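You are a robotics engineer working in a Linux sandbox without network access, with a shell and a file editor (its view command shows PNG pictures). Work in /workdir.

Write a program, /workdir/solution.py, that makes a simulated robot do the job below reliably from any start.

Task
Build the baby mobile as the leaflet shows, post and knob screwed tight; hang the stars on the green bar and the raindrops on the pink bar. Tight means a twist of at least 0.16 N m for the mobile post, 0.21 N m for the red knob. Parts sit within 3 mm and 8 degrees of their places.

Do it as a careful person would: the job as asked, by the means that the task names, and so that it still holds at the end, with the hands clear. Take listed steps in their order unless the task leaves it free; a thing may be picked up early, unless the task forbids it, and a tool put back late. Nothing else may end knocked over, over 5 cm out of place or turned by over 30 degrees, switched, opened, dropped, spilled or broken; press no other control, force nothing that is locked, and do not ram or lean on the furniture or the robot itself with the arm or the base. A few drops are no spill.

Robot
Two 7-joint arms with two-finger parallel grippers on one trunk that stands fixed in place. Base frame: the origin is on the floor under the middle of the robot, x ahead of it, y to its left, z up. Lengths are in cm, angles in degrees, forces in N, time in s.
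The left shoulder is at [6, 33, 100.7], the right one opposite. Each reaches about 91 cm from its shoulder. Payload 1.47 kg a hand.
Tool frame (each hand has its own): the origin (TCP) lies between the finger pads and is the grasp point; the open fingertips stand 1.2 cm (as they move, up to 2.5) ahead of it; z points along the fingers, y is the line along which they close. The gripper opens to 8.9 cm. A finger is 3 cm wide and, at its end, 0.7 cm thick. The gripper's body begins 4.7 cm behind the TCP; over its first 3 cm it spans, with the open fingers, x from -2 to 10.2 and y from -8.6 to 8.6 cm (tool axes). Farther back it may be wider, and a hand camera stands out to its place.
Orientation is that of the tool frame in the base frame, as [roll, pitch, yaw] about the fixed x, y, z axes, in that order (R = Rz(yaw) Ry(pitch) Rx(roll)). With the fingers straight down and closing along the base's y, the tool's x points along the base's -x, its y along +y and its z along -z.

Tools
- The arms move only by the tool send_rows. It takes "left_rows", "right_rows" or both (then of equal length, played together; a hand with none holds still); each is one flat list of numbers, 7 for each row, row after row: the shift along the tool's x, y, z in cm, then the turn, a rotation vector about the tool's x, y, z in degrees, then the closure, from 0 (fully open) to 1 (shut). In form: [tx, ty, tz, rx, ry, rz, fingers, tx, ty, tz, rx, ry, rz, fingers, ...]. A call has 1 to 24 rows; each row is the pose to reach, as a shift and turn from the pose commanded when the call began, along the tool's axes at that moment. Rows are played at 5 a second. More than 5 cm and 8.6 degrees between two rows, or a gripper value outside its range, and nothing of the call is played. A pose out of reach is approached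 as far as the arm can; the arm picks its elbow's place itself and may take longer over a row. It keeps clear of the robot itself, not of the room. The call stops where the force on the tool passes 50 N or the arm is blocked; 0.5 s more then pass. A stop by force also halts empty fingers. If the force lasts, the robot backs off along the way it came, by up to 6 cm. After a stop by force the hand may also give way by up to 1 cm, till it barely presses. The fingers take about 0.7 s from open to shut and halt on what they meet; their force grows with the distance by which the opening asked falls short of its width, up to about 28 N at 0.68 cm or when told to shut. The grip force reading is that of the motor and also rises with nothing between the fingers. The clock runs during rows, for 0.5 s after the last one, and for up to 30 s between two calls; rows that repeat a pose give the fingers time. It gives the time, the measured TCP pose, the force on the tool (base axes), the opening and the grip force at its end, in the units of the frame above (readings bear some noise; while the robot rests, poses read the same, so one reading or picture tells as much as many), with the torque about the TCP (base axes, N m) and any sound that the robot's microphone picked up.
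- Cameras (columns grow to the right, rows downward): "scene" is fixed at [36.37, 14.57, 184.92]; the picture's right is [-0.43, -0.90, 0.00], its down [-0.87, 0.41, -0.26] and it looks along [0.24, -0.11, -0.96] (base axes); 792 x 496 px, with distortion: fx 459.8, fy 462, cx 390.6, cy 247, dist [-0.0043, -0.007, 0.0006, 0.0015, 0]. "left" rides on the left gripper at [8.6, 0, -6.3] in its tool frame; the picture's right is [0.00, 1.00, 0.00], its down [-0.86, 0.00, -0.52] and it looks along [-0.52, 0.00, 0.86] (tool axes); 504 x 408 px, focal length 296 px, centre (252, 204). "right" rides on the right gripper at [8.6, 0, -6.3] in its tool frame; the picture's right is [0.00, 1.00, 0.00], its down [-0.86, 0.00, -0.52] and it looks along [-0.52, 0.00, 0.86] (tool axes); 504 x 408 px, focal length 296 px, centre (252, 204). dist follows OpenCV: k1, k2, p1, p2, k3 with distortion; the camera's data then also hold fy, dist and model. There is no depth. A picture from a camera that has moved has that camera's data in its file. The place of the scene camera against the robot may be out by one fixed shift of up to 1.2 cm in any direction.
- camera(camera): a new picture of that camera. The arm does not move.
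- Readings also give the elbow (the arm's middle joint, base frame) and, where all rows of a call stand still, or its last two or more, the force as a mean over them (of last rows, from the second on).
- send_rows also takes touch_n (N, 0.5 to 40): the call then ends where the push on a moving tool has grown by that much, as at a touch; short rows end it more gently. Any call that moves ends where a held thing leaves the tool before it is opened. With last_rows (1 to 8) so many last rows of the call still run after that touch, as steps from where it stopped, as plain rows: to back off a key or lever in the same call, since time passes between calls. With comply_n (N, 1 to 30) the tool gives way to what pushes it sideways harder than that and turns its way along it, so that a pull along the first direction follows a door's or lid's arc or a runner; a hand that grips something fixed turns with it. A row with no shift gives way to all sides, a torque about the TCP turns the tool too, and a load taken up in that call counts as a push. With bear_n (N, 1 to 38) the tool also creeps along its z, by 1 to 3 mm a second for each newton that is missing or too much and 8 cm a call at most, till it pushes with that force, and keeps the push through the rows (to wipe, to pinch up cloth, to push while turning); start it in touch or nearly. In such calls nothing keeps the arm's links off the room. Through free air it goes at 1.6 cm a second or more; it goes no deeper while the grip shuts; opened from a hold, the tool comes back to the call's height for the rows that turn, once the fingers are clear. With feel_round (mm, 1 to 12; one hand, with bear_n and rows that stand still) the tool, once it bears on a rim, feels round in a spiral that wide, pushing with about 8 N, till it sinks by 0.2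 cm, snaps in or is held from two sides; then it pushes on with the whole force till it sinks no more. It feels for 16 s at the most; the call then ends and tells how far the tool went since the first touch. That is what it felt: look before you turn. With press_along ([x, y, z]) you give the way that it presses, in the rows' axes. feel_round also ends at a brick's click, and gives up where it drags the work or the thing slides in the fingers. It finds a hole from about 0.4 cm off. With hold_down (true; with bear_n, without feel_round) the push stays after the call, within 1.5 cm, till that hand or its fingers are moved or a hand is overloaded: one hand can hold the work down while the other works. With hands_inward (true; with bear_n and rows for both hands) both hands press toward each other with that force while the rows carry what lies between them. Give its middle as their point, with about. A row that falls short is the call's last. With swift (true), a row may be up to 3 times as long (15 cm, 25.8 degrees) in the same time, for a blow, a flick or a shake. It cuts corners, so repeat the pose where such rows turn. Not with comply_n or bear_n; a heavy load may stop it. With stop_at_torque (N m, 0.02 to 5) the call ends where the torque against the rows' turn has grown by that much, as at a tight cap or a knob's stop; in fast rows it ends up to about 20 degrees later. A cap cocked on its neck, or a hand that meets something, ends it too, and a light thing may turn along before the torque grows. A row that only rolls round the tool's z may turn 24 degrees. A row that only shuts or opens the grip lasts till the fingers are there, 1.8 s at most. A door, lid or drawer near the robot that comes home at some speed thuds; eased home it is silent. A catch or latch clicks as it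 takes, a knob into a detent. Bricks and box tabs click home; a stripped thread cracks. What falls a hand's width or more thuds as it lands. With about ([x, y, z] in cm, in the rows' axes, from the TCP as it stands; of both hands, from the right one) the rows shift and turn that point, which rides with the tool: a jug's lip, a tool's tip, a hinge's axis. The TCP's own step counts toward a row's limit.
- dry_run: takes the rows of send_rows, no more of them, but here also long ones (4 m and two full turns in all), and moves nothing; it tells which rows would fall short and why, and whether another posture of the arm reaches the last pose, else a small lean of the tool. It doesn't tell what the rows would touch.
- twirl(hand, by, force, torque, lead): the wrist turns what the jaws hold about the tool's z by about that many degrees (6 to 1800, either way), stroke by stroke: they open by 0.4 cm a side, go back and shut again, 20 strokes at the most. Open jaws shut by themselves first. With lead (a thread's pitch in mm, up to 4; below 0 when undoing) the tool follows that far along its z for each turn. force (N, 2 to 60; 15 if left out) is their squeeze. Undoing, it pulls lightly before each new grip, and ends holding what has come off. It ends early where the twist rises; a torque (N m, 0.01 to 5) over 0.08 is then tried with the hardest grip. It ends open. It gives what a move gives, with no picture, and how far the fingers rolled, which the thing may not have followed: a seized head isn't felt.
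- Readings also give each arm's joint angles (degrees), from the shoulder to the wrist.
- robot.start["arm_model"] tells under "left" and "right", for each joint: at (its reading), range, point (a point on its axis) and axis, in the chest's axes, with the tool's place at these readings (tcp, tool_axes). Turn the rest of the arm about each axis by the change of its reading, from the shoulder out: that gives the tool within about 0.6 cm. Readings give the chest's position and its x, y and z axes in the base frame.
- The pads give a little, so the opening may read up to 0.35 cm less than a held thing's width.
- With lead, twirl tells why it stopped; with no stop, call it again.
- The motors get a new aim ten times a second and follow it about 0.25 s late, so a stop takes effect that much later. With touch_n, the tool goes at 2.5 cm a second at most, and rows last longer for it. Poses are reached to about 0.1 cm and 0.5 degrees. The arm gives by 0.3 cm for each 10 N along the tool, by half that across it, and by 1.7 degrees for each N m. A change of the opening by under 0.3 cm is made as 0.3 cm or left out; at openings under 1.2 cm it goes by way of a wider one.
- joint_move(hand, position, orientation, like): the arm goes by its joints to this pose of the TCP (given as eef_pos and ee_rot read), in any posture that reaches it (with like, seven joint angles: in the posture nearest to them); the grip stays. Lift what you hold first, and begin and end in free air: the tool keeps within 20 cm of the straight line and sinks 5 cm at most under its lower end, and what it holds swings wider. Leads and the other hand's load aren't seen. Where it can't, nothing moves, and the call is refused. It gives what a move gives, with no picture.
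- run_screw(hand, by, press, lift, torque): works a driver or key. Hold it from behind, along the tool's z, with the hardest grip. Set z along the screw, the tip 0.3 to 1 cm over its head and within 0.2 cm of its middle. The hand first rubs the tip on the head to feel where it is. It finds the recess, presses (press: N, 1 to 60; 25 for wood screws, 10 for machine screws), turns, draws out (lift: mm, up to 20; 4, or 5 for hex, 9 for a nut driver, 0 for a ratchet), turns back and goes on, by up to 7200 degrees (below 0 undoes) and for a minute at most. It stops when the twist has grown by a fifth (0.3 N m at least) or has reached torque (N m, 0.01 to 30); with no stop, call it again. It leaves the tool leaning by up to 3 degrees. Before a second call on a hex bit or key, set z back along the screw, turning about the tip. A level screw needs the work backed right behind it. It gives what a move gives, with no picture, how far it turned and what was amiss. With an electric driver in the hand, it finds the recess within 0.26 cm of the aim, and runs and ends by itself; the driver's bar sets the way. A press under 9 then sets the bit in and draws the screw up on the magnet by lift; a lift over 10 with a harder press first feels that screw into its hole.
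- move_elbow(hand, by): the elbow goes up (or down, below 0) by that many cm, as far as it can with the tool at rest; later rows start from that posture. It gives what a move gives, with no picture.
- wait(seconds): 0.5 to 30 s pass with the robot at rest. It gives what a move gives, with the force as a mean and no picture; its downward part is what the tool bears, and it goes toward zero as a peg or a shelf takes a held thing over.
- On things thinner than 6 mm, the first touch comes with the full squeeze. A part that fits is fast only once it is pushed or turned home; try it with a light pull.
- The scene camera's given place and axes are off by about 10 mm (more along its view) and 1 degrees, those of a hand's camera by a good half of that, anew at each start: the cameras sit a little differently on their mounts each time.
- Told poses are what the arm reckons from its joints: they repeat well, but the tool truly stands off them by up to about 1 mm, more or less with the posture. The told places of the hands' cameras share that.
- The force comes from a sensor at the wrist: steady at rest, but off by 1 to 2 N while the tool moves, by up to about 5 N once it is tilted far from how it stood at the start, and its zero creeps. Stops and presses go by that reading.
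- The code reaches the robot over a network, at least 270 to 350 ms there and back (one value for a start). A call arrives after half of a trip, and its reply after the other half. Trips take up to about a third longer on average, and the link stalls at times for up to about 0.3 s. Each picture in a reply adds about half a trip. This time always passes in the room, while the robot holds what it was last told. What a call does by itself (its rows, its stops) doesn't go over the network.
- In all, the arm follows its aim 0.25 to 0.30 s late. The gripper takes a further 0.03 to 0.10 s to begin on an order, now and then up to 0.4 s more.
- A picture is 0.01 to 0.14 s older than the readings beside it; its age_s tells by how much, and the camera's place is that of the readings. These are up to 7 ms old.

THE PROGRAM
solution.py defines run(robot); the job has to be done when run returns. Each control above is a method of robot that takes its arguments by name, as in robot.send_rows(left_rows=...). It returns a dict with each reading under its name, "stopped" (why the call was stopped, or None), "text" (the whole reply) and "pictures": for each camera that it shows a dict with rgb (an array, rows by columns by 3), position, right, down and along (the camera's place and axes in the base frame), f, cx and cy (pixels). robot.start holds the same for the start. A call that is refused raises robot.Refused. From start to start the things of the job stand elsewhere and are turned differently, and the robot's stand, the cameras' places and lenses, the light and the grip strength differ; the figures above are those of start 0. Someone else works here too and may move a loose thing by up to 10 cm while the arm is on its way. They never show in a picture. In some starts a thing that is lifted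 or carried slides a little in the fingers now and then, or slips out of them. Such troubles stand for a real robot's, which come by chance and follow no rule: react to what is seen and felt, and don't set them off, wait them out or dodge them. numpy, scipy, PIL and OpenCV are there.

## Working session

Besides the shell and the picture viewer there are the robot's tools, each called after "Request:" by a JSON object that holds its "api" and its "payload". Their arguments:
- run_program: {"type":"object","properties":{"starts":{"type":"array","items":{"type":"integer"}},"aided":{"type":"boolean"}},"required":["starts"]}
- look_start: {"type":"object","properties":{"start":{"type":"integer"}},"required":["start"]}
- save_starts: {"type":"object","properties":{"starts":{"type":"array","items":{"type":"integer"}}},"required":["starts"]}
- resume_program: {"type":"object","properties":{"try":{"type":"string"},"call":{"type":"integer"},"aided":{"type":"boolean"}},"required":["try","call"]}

Start 0 reads:
t: 0.0
left_eef_pos: [42.51, 25.48, 101.16]
left_ee_rot: [180.0, 0.0, -180.0]
left_contact_force: [0.0, 0.0, 0.0]
left_torque: [0.0, 0.0, 0.0]
left_finger_gap: 8.88
left_finger_force: 0.1
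left_joint angles: [74.5, -35.3, -50.4, 128.3, -27.2, 77.5, -143.8]
left_elbow: [6.11, 47.79, 126.5]
right_eef_pos: [36.8, -13.38, 108.59]
right_ee_rot: [-180.0, 0.0, 180.0]
right_contact_force: [0.0, 0.0, 0.0]
right_torque: [0.0, 0.0, 0.0]
right_finger_gap: 8.88
right_finger_force: 0.0
right_joint angles: [59.9, -23.8, -21.6, 118.8, -8.6, 83.6, -139.0]
right_elbow: [4.01, -40.41, 129.5]
chest position: [-0.0, 0.0, 100.7]
chest axes: [[1.0, 0.0, 0.0], [0.0, 1.0, 0.0], [0.0, 0.0, 1.0]]
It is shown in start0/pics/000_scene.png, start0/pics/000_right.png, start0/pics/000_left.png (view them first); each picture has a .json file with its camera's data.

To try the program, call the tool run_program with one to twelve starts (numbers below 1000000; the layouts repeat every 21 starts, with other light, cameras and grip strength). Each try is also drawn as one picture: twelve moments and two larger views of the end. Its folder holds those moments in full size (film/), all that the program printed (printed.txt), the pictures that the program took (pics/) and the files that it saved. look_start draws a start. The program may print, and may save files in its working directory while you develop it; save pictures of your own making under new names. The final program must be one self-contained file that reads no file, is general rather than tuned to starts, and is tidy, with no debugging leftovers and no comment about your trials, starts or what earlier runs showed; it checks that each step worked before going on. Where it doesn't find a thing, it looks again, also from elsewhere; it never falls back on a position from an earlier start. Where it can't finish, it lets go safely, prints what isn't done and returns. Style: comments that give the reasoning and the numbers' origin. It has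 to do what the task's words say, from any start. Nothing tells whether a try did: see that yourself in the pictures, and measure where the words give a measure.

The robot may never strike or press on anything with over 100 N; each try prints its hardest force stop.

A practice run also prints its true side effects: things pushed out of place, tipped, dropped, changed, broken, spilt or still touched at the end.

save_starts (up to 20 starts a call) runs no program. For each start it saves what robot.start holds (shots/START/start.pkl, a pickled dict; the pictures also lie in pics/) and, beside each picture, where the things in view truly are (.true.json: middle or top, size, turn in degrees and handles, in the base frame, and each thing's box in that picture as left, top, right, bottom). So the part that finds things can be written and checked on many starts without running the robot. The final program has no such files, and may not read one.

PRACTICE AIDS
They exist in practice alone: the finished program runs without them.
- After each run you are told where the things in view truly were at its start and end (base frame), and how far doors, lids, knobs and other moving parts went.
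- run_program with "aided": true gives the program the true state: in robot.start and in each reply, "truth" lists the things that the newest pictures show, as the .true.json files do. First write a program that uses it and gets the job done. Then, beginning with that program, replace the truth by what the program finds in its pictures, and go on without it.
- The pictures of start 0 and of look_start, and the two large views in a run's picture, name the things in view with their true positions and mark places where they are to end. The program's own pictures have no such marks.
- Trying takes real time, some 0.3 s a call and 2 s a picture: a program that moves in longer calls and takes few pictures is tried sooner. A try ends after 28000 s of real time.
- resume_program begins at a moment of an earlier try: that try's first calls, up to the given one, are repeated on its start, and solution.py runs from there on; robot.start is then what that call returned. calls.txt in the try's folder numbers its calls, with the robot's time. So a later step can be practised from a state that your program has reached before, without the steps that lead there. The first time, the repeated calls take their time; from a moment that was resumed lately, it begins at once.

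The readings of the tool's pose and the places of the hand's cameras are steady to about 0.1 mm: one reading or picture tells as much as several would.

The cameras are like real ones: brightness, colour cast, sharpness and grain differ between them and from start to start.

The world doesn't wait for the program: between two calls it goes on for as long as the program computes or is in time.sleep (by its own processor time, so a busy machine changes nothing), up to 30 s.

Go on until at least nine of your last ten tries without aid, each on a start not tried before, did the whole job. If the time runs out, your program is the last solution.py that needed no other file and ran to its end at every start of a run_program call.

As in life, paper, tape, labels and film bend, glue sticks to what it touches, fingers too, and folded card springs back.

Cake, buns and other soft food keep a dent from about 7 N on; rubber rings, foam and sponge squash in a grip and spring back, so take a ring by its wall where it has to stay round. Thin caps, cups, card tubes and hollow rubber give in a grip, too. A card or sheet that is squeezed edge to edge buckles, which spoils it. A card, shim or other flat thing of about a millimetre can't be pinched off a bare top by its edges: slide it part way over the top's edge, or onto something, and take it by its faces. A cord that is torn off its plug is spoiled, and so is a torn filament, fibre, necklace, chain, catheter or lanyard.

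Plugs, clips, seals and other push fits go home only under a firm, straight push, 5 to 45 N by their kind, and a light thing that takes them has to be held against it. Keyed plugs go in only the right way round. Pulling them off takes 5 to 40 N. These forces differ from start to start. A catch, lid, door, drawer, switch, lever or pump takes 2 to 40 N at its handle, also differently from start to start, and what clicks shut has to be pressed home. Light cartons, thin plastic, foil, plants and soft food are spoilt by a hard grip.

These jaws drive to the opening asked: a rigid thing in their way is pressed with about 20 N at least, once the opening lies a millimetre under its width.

```bash
cd /workdir && ls -laR . | head -50 && cat start0/pics/*.json && nproc && free -g && python3 -c "import sys, numpy, scipy, cv2, PIL; print(sys.version, numpy.__version__, scipy.__version__, cv2.__version__)"
```

```text
.:
total 16
drwxr-xr-x  4 agent agent 4096 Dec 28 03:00 .
drwxr-xr-x 22 root  root  4096 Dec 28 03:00 ..
drwxr-xr-x  2 agent agent 4096 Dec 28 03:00 pics
drwxr-xr-x  3 agent agent 4096 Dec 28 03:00 start0

./pics:
total 8
drwxr-xr-x 2 agent agent 4096 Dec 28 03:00 .
drwxr-xr-x 4 agent agent 4096 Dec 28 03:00 ..

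./start0:
total 12
drwxr-xr-x 3 agent agent 4096 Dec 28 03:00 .
drwxr-xr-x 4 agent agent 4096 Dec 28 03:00 ..
drwxr-xr-x 2 agent agent 4096 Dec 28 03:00 pics

./start0/pics:
total 1192
drwxr-xr-x 2 agent agent   4096 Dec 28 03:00 .
drwxr-xr-x 3 agent agent   4096 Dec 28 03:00 ..
-rw-r--r-- 1 agent agent    189 Jan  1  1970 000_left.json
-rw-r--r-- 1 agent agent 276617 Jan  1  1970 000_left.png
-rw-r--r-- 1 agent agent    195 Jan  1  1970 000_right.json
-rw-r--r-- 1 agent agent 294706 Jan  1  1970 000_right.png
-rw-r--r-- 1 agent agent    275 Jan  1  1970 000_scene.json
-rw-r--r-- 1 agent agent 625584 Jan  1  1970 000_scene.png
{"position": [33.78, 25.52, 107.55], "right": [0.0009, 1.0, 0.0], "down": [0.8548, -0.0008, 0.519], "along": [0.519, -0.0004, -0.8548], "f": 296.3, "cx": 252.0, "cy": 204.0, "age_s": 0.053}{"position": [28.18, -13.41, 114.95], "right": [0.0004, 1.0, -0.0007], "down": [0.8553, 0.0001, 0.5182], "along": [0.5182, -0.0007, -0.8553], "f": 296.3, "cx": 252.0, "cy": 204.0, "age_s": 0.054}{"position": [36.37, 14.57, 184.92], "right": [-0.4288, -0.9034, 0.0], "down": [-0.8715, 0.4137, -0.2632], "along": [0.2378, -0.1129, -0.9647], "f": 459.8, "cx": 390.6, "cy": 247.0, "fy": 462.0, "dist": [-0.0043, -0.007, 0.0006, 0.0015, 0], "model": "radial", "age_s": 0.053}2
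               total        used        free      shared  buff/cache   available
Mem:               3           0           3           0           0           3
Swap:              0           0           0
3.13.15 (main, Aug  5 2026, 12:25:43) [GCC 15.3.0] 2.3.5 1.16.1 4.12.0
```

View /workdir/start0/pics/000_scene.png

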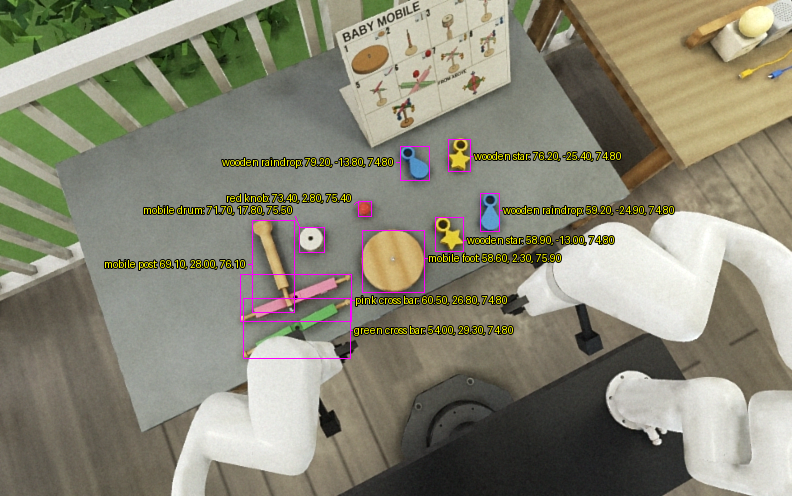

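View /workdir/start0/pics/000_right.png

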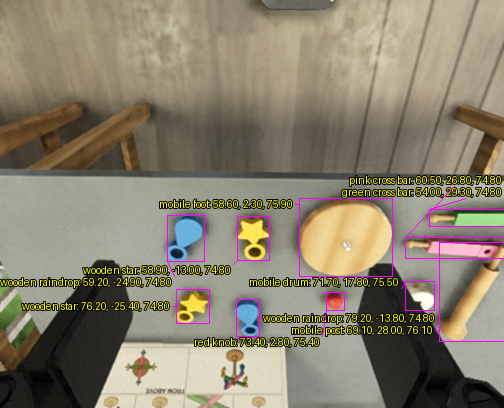

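View /workdir/start0/pics/000_left.png

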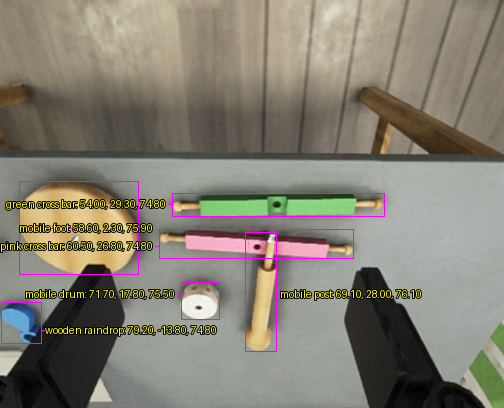

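Request:
{"api": "save_starts", "payload": {"starts": [0,1,2,3,4,5,6,7,8,9]}}

```text
shots/0: start.pkl, pics/000_scene.true.json, pics/000_right.true.json, pics/000_left.true.json
shots/1: start.pkl, pics/000_scene.true.json, pics/000_right.true.json, pics/000_left.true.json
shots/2: start.pkl, pics/000_scene.true.json, pics/000_right.true.json, pics/000_left.true.json
shots/3: start.pkl, pics/000_scene.true.json, pics/000_right.true.json, pics/000_left.true.json
shots/4: start.pkl, pics/000_scene.true.json, pics/000_right.true.json, pics/000_left.true.json
shots/5: start.pkl, pics/000_scene.true.json, pics/000_right.true.json, pics/000_left.true.json
shots/6: start.pkl, pics/000_scene.true.json, pics/000_right.true.json, pics/000_left.true.json
shots/7: start.pkl, pics/000_scene.true.json, pics/000_right.true.json, pics/000_left.true.json
shots/8: start.pkl, pics/000_scene.true.json, pics/000_right.true.json, pics/000_left.true.json
shots/9: start.pkl, pics/000_scene.true.json, pics/000_right.true.json, pics/000_left.true.json
```

```bash
cd /workdir && ls -R shots/0 && cat shots/0/pics/000_scene.true.json && python3 -c "
import pickle
s=pickle.load(open('shots/0/start.pkl','rb'))
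for k,v in s.items():
    if k=='pictures':
        for c,p in v.items(): print(c,{a:(b if a!='rgb' else b.shape) for a,b in p.items()})
    else: print(k,v)
"
```

```text
shots/0:
pics
start.pkl

shots/0/pics:
000_left.json
000_left.png
000_left.true.json
000_right.json
000_right.png
000_right.true.json
000_scene.json
000_scene.png
000_scene.true.json
{"time_s": 0.0, "things": [{"name": "mobile foot", "centre": [58.6, 2.3, 75.9], "size": [15.0, 15.0, 3.8], "yaw": 176.0, "tilt": 0, "foot_top_z": [74.0, 77.7], "box": [362, 230, 424, 292]}, {"name": "mobile drum", "centre": [71.7, 17.8, 75.5], "size": [5.6, 5.6, 3.0], "yaw": -98.0, "tilt": 0, "foot_top_z": [74.0, 77.0], "box": [299, 227, 324, 252]}, {"name": "green cross bar", "centre": [54.0, 29.3, 74.8], "size": [27.6, 2.4, 1.6], "yaw": -88.0, "tilt": 0, "foot_top_z": [74.0, 75.6], "box": [243, 298, 350, 358]}, {"name": "pink cross bar", "centre": [60.5, 26.8, 74.8], "size": [27.6, 2.4, 1.6], "yaw": 86.0, "tilt": 0, "foot_top_z": [74.0, 75.6], "box": [240, 274, 351, 321]}, {"name": "wooden star", "centre": [58.9, -13.0, 74.8], "size": [5.9, 1.6, 8.4], "yaw": -85.0, "tilt": 90, "foot_top_z": [74.0, 75.6], "box": [435, 217, 463, 251]}, {"name": "wooden star", "centre": [76.2, -25.4, 74.8], "size": [5.9, 1.6, 8.4], "yaw": -123.0, "tilt": 90, "foot_top_z": [74.0, 75.6], "box": [448, 139, 470, 171]}, {"name": "wooden raindrop", "centre": [59.2, -24.9, 74.8], "size": [4.6, 1.6, 9.5], "yaw": -118.0, "tilt": 90, "foot_top_z": [74.0, 75.6], "box": [480, 193, 499, 231]}, {"name": "wooden raindrop", "centre": [79.2, -13.8, 74.8], "size": [4.6, 1.6, 9.5], "yaw": -83.0, "tilt": 90, "foot_top_z": [74.0, 75.6], "box": [400, 146, 429, 180]}, {"name": "mobile post", "centre": [69.1, 28.0, 76.1], "size": [4.4, 4.4, 22.8], "yaw": 175.0, "tilt":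 90, "foot_top_z": [73.9, 78.4], "box": [252, 220, 294, 312]}, {"name": "red knob", "centre": [73.4, 2.8, 75.4], "size": [3.2, 3.2, 2.8], "yaw": 120.0, "tilt": 0, "foot_top_z": [74.0, 76.8], "box": [358, 201, 371, 216]}]}stopped None
text t: 0.0
left_eef_pos: [42.51, 25.48, 101.16]
left_ee_rot: [180.0, 0.0, -180.0]
left_contact_force: [0.0, 0.0, 0.0]
left_torque: [0.0, 0.0, 0.0]
left_finger_gap: 8.88
left_finger_force: 0.1
left_joint angles: [74.5, -35.3, -50.4, 128.3, -27.2, 77.5, -143.8]
left_elbow: [6.11, 47.79, 126.5]
right_eef_pos: [36.8, -13.38, 108.59]
right_ee_rot: [-180.0, 0.0, 180.0]
right_contact_force: [0.0, 0.0, 0.0]
right_torque: [0.0, 0.0, 0.0]
right_finger_gap: 8.88
right_finger_force: 0.0
right_joint angles: [59.9, -23.8, -21.6, 118.8, -8.6, 83.6, -139.0]
right_elbow: [4.01, -40.41, 129.5]
chest position: [-0.0, 0.0, 100.7]
chest axes: [[1.0, 0.0, 0.0], [0.0, 1.0, 0.0], [0.0, 0.0, 1.0]]
t 0.0
left_eef_pos [42.51, 25.48, 101.16]
left_ee_rot [180.0, 0.0, -180.0]
left_contact_force [0.0, 0.0, 0.0]
left_torque [0.0, 0.0, 0.0]
left_finger_gap 8.88
left_finger_force 0.1
left_joint angles [74.5, -35.3, -50.4, 128.3, -27.2, 77.5, -143.8]
left_elbow [6.11, 47.79, 126.5]
right_eef_pos [36.8, -13.38, 108.59]
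right_ee_rot [-180.0, 0.0, 180.0]
right_contact_force [0.0, 0.0, 0.0]
right_torque [0.0, 0.0, 0.0]
right_finger_gap 8.88
right_finger_force 0.0
right_joint angles [59.9, -23.8, -21.6, 118.8, -8.6, 83.6, -139.0]
right_elbow [4.01, -40.41, 129.5]
chest position [-0.0, 0.0, 100.7]
chest axes [[1.0, 0.0, 0.0], [0.0, 1.0, 0.0], [0.0, 0.0, 1.0]]
scene {'position': array([ 36.37,  14.57, 184.92]), 'right': array([-0.4288, -0.9034,  0.    ]), 'down': array([-0.8715,  0.4137, -0.2632]), 'along': array([ 0.2378, -0.1129, -0.9647]), 'f': 459.8, 'cx': 390.6, 'cy': 247.0, 'fy': 462.0, 'dist': array([-0.0043, -0.007 ,  0.0006,  0.0015,  0.    ]), 'model': 'radial', 'age_s': 0.053, 'rgb': (496, 792, 3)}
right {'position': array([ 28.18, -13.41, 114.95]), 'right': array([ 4.e-04,  1.e+00, -7.e-04]), 'down': array([8.553e-01, 1.000e-04, 5.182e-01]), 'along': array([ 5.182e-01, -7.000e-04, -8.553e-01]), 'f': 296.3, 'cx': 252.0, 'cy': 204.0, 'age_s': 0.054, 'rgb': (408, 504, 3)}
left {'position': array([ 33.78,  25.52, 107.55]), 'right': array([9.e-04, 1.e+00, 0.e+00]), 'down': array([ 8.548e-01, -8.000e-04,  5.190e-01]), 'along': array([ 5.190e-01, -4.000e-04, -8.548e-01]), 'f': 296.3, 'cx': 252.0, 'cy': 204.0, 'age_s': 0.053, 'rgb': (408, 504, 3)}
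arm_model {'left': {'at': [74.52, -35.34, -50.42, 128.33, -27.18, 77.46, -143.75], 'range': [[-175.0, 175.0], [-116.0, 118.0], [-175.0, 175.0], [-3.0, 181.0], [-175.0, 175.0], [-95.0, 178.0], [-175.0, 175.0]], 'point': [[6.0, 33.0, 0.0], [6.0, 33.0, 0.0], [1.48, 49.33, 23.9], [6.1, 47.78, 25.84], [36.36, 29.98, 25.14], [36.36, 29.98, 25.14], [42.5, 25.48, 15.44]], 'axis': [[0.0, 0.0, -1.0], [0.9637, 0.2669, 0.0], [0.1544, -0.5574, -0.8158], [0.4463, 0.776, -0.4457], [-0.7872, 0.5773, 0.2169], [0.5914, 0.8064, 0.0002], [-0.0003, -0.0001, 1.0]], 'slides': [False, False, False, False, False, False, False], 'tcp': [42.5, 25.48, 0.46], 'tool_axes': [[-1.0, 0.0002, -0.0003], [0.0002, 1.0, 0.0001], [0.0003, 0.0001, -1.0]]}, 'right': {'at': [59.91, -23.85, -21.59, 118.83, -8.62, 83.6, -139.03], 'range': [[-175.0, 175.0], [-116.0, 118.0], [-175.0, 175.0], [-3.0, 181.0], [-175.0, 175.0], [-95.0, 178.0], [-175.0, 175.0]], 'point': [[6.0, -33.0, 0.0], [6.0, -33.0, 0.0], [0.06, -43.25, 26.8], [3.97, -40.36, 28.77], [31.07, -18.35, 32.56], [31.07, -18.35, 32.56], [36.81, -13.36, 22.86]], 'axis': [[0.0, 0.0, 1.0], [-0.8653, 0.5013, 0.0], [-0.2027, -0.3498, 0.9146], [-0.6359, 0.7573, 0.1487], [0.7501, 0.6518, -0.1117], [-0.6559, 0.7548, -0.0002], [-0.0001, -0.0004, -1.0]], 'slides': [False, False, False, False, False, False, False], 'tcp': [36.8, -13.37, 7.88], 'tool_axes': [[-1.0, -0.0003, 0.0001], [-0.0003, 1.0, -0.0004], [-0.0001, -0.0004, -1.0]]}}
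```

Request:
{"api": "save_starts", "payload": {"starts": [10,11,12,13,14,15,16,17,18,19,20]}}

```text
shots/10: start.pkl, pics/000_scene.true.json, pics/000_right.true.json, pics/000_left.true.json
shots/11: start.pkl, pics/000_scene.true.json, pics/000_right.true.json, pics/000_left.true.json
shots/12: start.pkl, pics/000_scene.true.json, pics/000_right.true.json, pics/000_left.true.json
shots/13: start.pkl, pics/000_scene.true.json, pics/000_right.true.json, pics/000_left.true.json
shots/14: start.pkl, pics/000_scene.true.json, pics/000_right.true.json, pics/000_left.true.json
shots/15: start.pkl, pics/000_scene.true.json, pics/000_right.true.json, pics/000_left.true.json
shots/16: start.pkl, pics/000_scene.true.json, pics/000_right.true.json, pics/000_left.true.json
shots/17: start.pkl, pics/000_scene.true.json, pics/000_right.true.json, pics/000_left.true.json
shots/18: start.pkl, pics/000_scene.true.json, pics/000_right.true.json, pics/000_left.true.json
shots/19: start.pkl, pics/000_scene.true.json, pics/000_right.true.json, pics/000_left.true.json
shots/20: start.pkl, pics/000_scene.true.json, pics/000_right.true.json, pics/000_left.true.json
```

```bash
cd /workdir && mkdir -p w && python3 -c "
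import pickle,json,cv2,numpy as np
ims=[]
for i in range(21):
    s=pickle.load(open(f'shots/{i}/start.pkl','rb'))
    im=s['pictures']['scene']['rgb'][:,:,::-1].copy()
    cv2.putText(im,str(i),(10,30),0,1,(0,0,255),2)
    ims.append(im)
    print(i, s['left_eef_pos'],s['right_eef_pos'],s['left_ee_rot'],s['chest position'],s['pictures']['scene']['position'],s['pictures']['scene']['f'], s['pictures']['left']['f'])
    T=json.load(open(f'shots/{i}/pics/000_scene.true.json'))['things']
    for t in T: print('    ',t['name'],t['centre'],t['size'],t['yaw'],t['tilt'],t['foot_top_z'])
for k in range(0,21,6):
    g=ims[k:k+6]
    while len(g)<6: g.append(np.zeros_like(ims[0]))
    cv2.imwrite(f'w/scenes{k//6}.jpg',np.vstack([np.hstack(g[j:j+2]) for j in (0,2,4)]),[1,92])
" > w/summary.txt; head -90 w/summary.txt; grep -v '^ ' w/summary.txt
```

```text
0 [42.51, 25.48, 101.16] [36.8, -13.38, 108.59] [180.0, 0.0, -180.0] [-0.0, 0.0, 100.7] [ 36.37  14.57 184.92] 459.8 296.3
     mobile foot [58.6, 2.3, 75.9] [15.0, 15.0, 3.8] 176.0 0 [74.0, 77.7]
     mobile drum [71.7, 17.8, 75.5] [5.6, 5.6, 3.0] -98.0 0 [74.0, 77.0]
     green cross bar [54.0, 29.3, 74.8] [27.6, 2.4, 1.6] -88.0 0 [74.0, 75.6]
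     pink cross bar [60.5, 26.8, 74.8] [27.6, 2.4, 1.6] 86.0 0 [74.0, 75.6]
     wooden star [58.9, -13.0, 74.8] [5.9, 1.6, 8.4] -85.0 90 [74.0, 75.6]
     wooden star [76.2, -25.4, 74.8] [5.9, 1.6, 8.4] -123.0 90 [74.0, 75.6]
     wooden raindrop [59.2, -24.9, 74.8] [4.6, 1.6, 9.5] -118.0 90 [74.0, 75.6]
     wooden raindrop [79.2, -13.8, 74.8] [4.6, 1.6, 9.5] -83.0 90 [74.0, 75.6]
     mobile post [69.1, 28.0, 76.1] [4.4, 4.4, 22.8] 175.0 90 [73.9, 78.4]
     red knob [73.4, 2.8, 75.4] [3.2, 3.2, 2.8] 120.0 0 [74.0, 76.8]
1 [57.68, 27.3, 99.87] [43.07, -16.8, 101.4] [-180.0, 0.1, -179.9] [0.01, 0.0, 100.7] [ 40.62 -11.85 179.19] 472.1 296.3
     mobile foot [59.3, 4.0, 75.9] [15.0, 15.0, 3.8] 12.0 0 [74.0, 77.7]
     mobile drum [71.2, 40.8, 75.5] [5.6, 5.6, 3.0] -175.0 0 [74.0, 77.0]
     green cross bar [52.3, 29.5, 74.8] [27.6, 2.4, 1.6] 79.0 0 [74.0, 75.6]
     pink cross bar [59.9, 33.7, 74.8] [27.6, 2.4, 1.6] 90.0 0 [74.0, 75.6]
     wooden star [56.5, -15.1, 74.8] [5.9, 1.6, 8.4] -95.0 90 [74.0, 75.6]
     wooden star [70.6, -22.1, 74.8] [5.9, 1.6, 8.4] -86.0 90 [74.0, 75.6]
     wooden raindrop [59.2, -27.3, 74.8] [4.6, 1.6, 9.5] -70.0 90 [74.0, 75.6]
     wooden raindrop [69.0, -12.5, 74.8] [4.6, 1.6, 9.5] -91.0 90 [74.0, 75.6]
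     mobile post [78.3, 28.0, 75.6] [4.4, 4.4, 22.8] 163.0 94 [72.7, 78.5]
     red knob [72.2, 17.9, 75.4] [3.2, 3.2, 2.8] -134.0 0 [74.0, 76.8]
2 [56.93, 22.46, 98.7] [39.53, -24.08, 106.99] [180.0, 0.0, 180.0] [0.0, 0.02, 100.71] [ 20.29  62.4  198.6 ] 653.0 296.3
     mobile foot [67.9, -6.7, 75.9] [15.0, 15.0, 3.8] -178.0 0 [74.0, 77.7]
     mobile drum [85.4, 18.3, 75.5] [5.6, 5.6, 3.0] -22.0 0 [74.0, 77.0]
     green cross bar [64.1, 29.7, 74.8] [27.6, 2.4, 1.6] 94.0 0 [74.0, 75.6]
     pink cross bar [70.2, 21.0, 74.8] [27.6, 2.4, 1.6] -90.0 0 [74.0, 75.6]
     wooden star [68.1, -22.3, 74.8] [5.9, 1.6, 8.4] -84.0 90 [74.0, 75.6]
     wooden star [81.6, -32.7, 74.8] [5.9, 1.6, 8.4] -98.0 90 [74.0, 75.6]
     wooden raindrop [68.1, -32.7, 74.8] [4.6, 1.6, 9.5] -95.0 90 [74.0, 75.6]
     wooden raindrop [80.6, -22.5, 74.8] [4.6, 1.6, 9.5] -81.0 90 [74.0, 75.6]
     mobile post [60.9, 7.8, 75.2] [4.4, 4.4, 22.8] 138.0 90 [72.7, 77.8]
     red knob [74.9, 31.2, 75.4] [3.2, 3.2, 2.8] 174.0 0 [74.0, 76.8]
3 [44.09, 14.16, 100.67] [52.04, -32.46, 104.05] [-180.0, -0.1, -179.8] [-0.01, -0.02, 100.72] [ 30.61  11.51 183.74] 509.5 296.3
     mobile foot [62.2, -7.1, 75.9] [15.0, 15.0, 3.8] -156.0 0 [74.0, 77.7]
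     mobile drum [85.5, 25.6, 75.5] [5.6, 5.6, 3.0] 71.0 0 [74.0, 77.0]
     green cross bar [53.8, 23.6, 74.8] [27.6, 2.4, 1.6] 78.0 0 [74.0, 75.6]
     pink cross bar [73.7, 33.9, 74.8] [27.6, 2.4, 1.6] -95.0 0 [74.0, 75.6]
     wooden star [58.8, -22.9, 74.8] [5.9, 1.6, 8.4] -70.0 90 [74.0, 75.6]
     wooden star [70.3, -30.0, 74.8] [5.9, 1.6, 8.4] -90.0 90 [74.0, 75.6]
     wooden raindrop [70.7, -38.9, 74.8] [4.6, 1.6, 9.5] -75.0 90 [74.0, 75.6]
     wooden raindrop [71.8, -21.7, 74.8] [4.6, 1.6, 9.5] -87.0 90 [74.0, 75.6]
     mobile post [87.1, -0.1, 75.6] [4.4, 4.4, 22.8] 26.0 94 [72.7, 78.5]
     red knob [69.4, 7.5, 75.4] [3.2, 3.2, 2.8] 142.0 0 [74.0, 76.8]
     leaflet [88.7, -41.4, 87.3] [42.0, 19.3, 26.5] -91.0 0 [74.0, 100.5]
4 [43.37, 16.12, 100.69] [32.84, -62.7, 103.16] [180.0, -0.1, -180.0] [0.0, 0.01, 100.68] [ 46.1  -29.47 191.03] 665.9 296.3
     mobile foot [63.3, -7.3, 75.9] [15.0, 15.0, 3.8] 106.0 0 [74.0, 77.7]
     mobile drum [80.1, 20.3, 75.5] [5.6, 5.6, 3.0] -78.0 0 [74.0, 77.0]
     green cross bar [59.3, 19.0, 74.8] [27.6, 2.4, 1.6] -89.0 0 [74.0, 75.6]
     pink cross bar [65.2, 21.0, 74.8] [27.6, 2.4, 1.6] -90.0 0 [74.0, 75.6]
     wooden star [62.3, -23.3, 74.8] [5.9, 1.6, 8.4] -89.0 90 [74.0, 75.6]
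     wooden star [80.3, -36.8, 74.8] [5.9, 1.6, 8.4] -77.0 90 [74.0, 75.6]
     wooden raindrop [67.1, -34.6, 74.8] [4.6, 1.6, 9.5] -115.0 90 [74.0, 75.6]
     wooden raindrop [75.9, -21.6, 74.8] [4.6, 1.6, 9.5] -106.0 90 [74.0, 75.6]
     mobile post [71.7, 15.6, 75.6] [4.4, 4.4, 22.8] -102.0 94 [72.7, 78.5]
     red knob [79.2, 0.3, 75.4] [3.2, 3.2, 2.8] 50.0 0 [74.0, 76.8]
5 [33.62, 62.02, 105.43] [42.31, -18.77, 101.64] [-180.0, 0.0, 180.0] [0.0, -0.01, 100.68] [ 24.1   28.9  183.85] 495.1 296.3
     mobile foot [60.7, 3.0, 75.9] [15.0, 15.0, 3.8] 74.0 0 [74.0, 77.7]
     mobile drum [71.7, 32.6, 75.5] [5.6, 5.6, 3.0] 161.0 0 [74.0, 77.0]
     green cross bar [52.6, 33.3, 74.8] [27.6, 2.4, 1.6] -97.0 0 [74.0, 75.6]
     pink cross bar [61.0, 34.5, 74.8] [27.6, 2.4, 1.6] 92.0 0 [74.0, 75.6]
     wooden star [57.2, -13.1, 74.8] [5.9, 1.6, 8.4] -53.0 90 [74.0, 75.6]
     wooden star [72.9, -24.7, 74.8] [5.9, 1.6, 8.4] -109.0 90 [74.0, 75.6]
     wooden raindrop [58.8, -25.7, 74.8] [4.6, 1.6, 9.5] -63.0 90 [74.0, 75.6]
     wooden raindrop [70.0, -12.2, 74.8] [4.6, 1.6, 9.5] -97.0 90 [74.0, 75.6]
     mobile post [89.7, 19.5, 75.6] [4.4, 4.4, 22.8] -74.0 94 [72.7, 78.5]
     red knob [74.4, 22.5, 75.4] [3.2, 3.2, 2.8] -139.0 0 [74.0, 76.8]
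6 [44.32, 13.32, 103.86] [58.89, -27.88, 100.29] [-180.0, -0.1, 180.0] [-0.0, -0.01, 100.7] [ 32.5   15.91 180.31] 444.5 296.3
     mobile foot [69.2, -2.8, 75.9] [15.0, 15.0, 3.8] -11.0 0 [74.0, 77.7]
     mobile drum [77.5, 31.0, 75.5] [5.6, 5.6, 3.0] -174.0 0 [74.0, 77.0]
     green cross bar [57.5, 37.3, 74.8] [27.6, 2.4, 1.6] 49.0 0 [74.0, 75.6]
     pink cross bar [87.5, 12.8, 74.8] [27.6, 2.4, 1.6] -78.0 0 [74.0, 75.6]
     wooden star [56.7, -17.2, 74.8] [5.9, 1.6, 8.4] -74.0 90 [74.0, 75.6]
     wooden star [76.2, -25.4, 74.8] [5.9, 1.6, 8.4] -86.0 90 [74.0, 75.6]
     wooden raindrop [63.5, -34.1, 74.8] [4.6, 1.6, 9.5] -87.0 90 [74.0, 75.6]
     wooden raindrop [73.5, -16.3, 74.8] [4.6, 1.6, 9.5] -89.0 90 [74.0, 75.6]
     mobile post [67.8, 17.8, 75.6] [4.4, 4.4, 22.8] 153.0 94 [72.7, 78.5]
     red knob [54.7, 0.1, 75.4] [3.2, 3.2, 2.8] -149.0 0 [74.0, 76.8]
     leaflet [99.9, -28.6, 87.3] [42.0, 19.3, 26.5] -108.0 0 [74.0, 100.5]
7 [43.76, 15.08, 100.65] [40.42, -22.52, 107.69] [-180.0, 0.0, -180.0] [-0.01, 0.01, 100.71] [ 31.01 -19.37 190.6 ] 610.1 296.3
     mobile foot [70.6, -4.0, 75.9] [15.0, 15.0, 3.8] 3.0 0 [74.0, 77.7]
     mobile drum [75.5, 23.2, 75.5] [5.6, 5.6, 3.0] 100.0 0 [74.0, 77.0]
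     green cross bar [51.4, 25.6, 74.8] [27.6, 2.4, 1.6] -86.0 0 [74.0, 75.6]
     pink cross bar [59.0, 33.6, 74.8] [27.6, 2.4, 1.6] 101.0 0 [74.0, 75.6]
     wooden star [57.0, -23.5, 74.8] [5.9, 1.6, 8.4] -117.0 90 [74.0, 75.6]
     wooden star [72.1, -30.8, 74.8] [5.9, 1.6, 8.4] -84.0 90 [74.0, 75.6]
     wooden raindrop [54.9, -36.4, 74.8] [4.6, 1.6, 9.5] -97.0 90 [74.0, 75.6]
     wooden raindrop [71.8, -19.9, 74.8] [4.6, 1.6, 9.5] -88.0 90 [74.0, 75.6]
     mobile post [56.0, -1.0, 75.6] [4.4, 4.4, 22.8] -69.0 94 [72.7, 78.5]
     red knob [68.1, 19.7, 75.4] [3.2, 3.2, 2.8] -138.0 0 [74.0, 76.8]
0 [42.51, 25.48, 101.16] [36.8, -13.38, 108.59] [180.0, 0.0, -180.0] [-0.0, 0.0, 100.7] [ 36.37  14.57 184.92] 459.8 296.3
1 [57.68, 27.3, 99.87] [43.07, -16.8, 101.4] [-180.0, 0.1, -179.9] [0.01, 0.0, 100.7] [ 40.62 -11.85 179.19] 472.1 296.3
2 [56.93, 22.46, 98.7] [39.53, -24.08, 106.99] [180.0, 0.0, 180.0] [0.0, 0.02, 100.71] [ 20.29  62.4  198.6 ] 653.0 296.3
3 [44.09, 14.16, 100.67] [52.04, -32.46, 104.05] [-180.0, -0.1, -179.8] [-0.01, -0.02, 100.72] [ 30.61  11.51 183.74] 509.5 296.3
4 [43.37, 16.12, 100.69] [32.84, -62.7, 103.16] [180.0, -0.1, -180.0] [0.0, 0.01, 100.68] [ 46.1  -29.47 191.03] 665.9 296.3
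5 [33.62, 62.02, 105.43] [42.31, -18.77, 101.64] [-180.0, 0.0, 180.0] [0.0, -0.01, 100.68] [ 24.1   28.9  183.85] 495.1 296.3
6 [44.32, 13.32, 103.86] [58.89, -27.88, 100.29] [-180.0, -0.1, 180.0] [-0.0, -0.01, 100.7] [ 32.5   15.91 180.31] 444.5 296.3
7 [43.76, 15.08, 100.65] [40.42, -22.52, 107.69] [-180.0, 0.0, -180.0] [-0.01, 0.01, 100.71] [ 31.01 -19.37 190.6 ] 610.1 296.3
8 [45.46, 8.52, 98.7] [41.72, -32.07, 102.8] [-180.0, 0.0, 179.9] [-0.01, -0.01, 100.69] [ 40.5  -21.8  182.15] 599.5 296.3
9 [41.02, 21.53, 107.61] [44.81, -11.46, 104.19] [-180.0, 0.0, -179.9] [-0.01, -0.0, 100.71] [ 33.63  25.43 185.24] 479.6 296.3
10 [39.17, 51.37, 109.27] [46.18, 2.87, 100.68] [180.0, 0.0, 180.0] [0.0, -0.0, 100.69] [ 44.89  24.68 183.54] 562.5 296.3
11 [38.44, 7.39, 105.56] [40.76, -21.99, 103.87] [180.0, 0.0, -180.0] [0.01, -0.03, 100.71] [ 37.37 -65.05 168.52] 635.8 296.3
12 [41.6, 20.23, 107.0] [57.02, -29.75, 101.82] [180.0, -0.1, -180.0] [0.01, 0.01, 100.69] [ 37.42   1.02 183.19] 583.8 296.3
13 [38.93, 4.15, 108.9] [47.13, -44.78, 106.0] [-180.0, 0.0, -180.0] [-0.01, -0.02, 100.71] [  1.07 -74.84 121.86] 649.2 296.3
14 [38.95, 3.78, 109.14] [39.85, -23.55, 105.85] [180.0, -0.1, -180.0] [-0.02, -0.0, 100.7] [ 53.4   10.67 182.83] 419.2 296.3
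15 [41.49, 20.52, 104.02] [45.35, -9.36, 100.95] [180.0, 0.0, 180.0] [0.01, 0.02, 100.69] [ 45.56 -11.36 182.88] 488.2 296.3
16 [47.22, 25.05, 99.19] [44.52, -12.77, 100.83] [-179.8, 0.1, -179.8] [0.0, 0.01, 100.7] [ 50.3   12.59 182.44] 383.3 296.3
17 [41.52, 20.53, 103.99] [42.05, -19.41, 106.96] [180.0, 0.0, -179.9] [0.01, -0.0, 100.68] [ 40.8   10.57 183.58] 600.7 296.3
18 [42.66, 17.94, 102.22] [36.18, -14.89, 108.82] [180.0, 0.0, 180.0] [0.0, 0.01, 100.7] [ 42.8   11.74 185.74] 444.9 296.3
19 [42.74, 17.76, 100.41] [35.62, -59.95, 108.57] [-180.0, 0.0, -180.0] [0.0, -0.0, 100.67] [ 34.13  11.99 193.04] 578.4 296.3
20 [37.6, 10.92, 109.02] [43.89, -25.8, 107.76] [-180.0, 0.0, -180.0] [-0.01, -0.01, 100.69] [ 33.85 -12.65 185.5 ] 609.2 296.3
```

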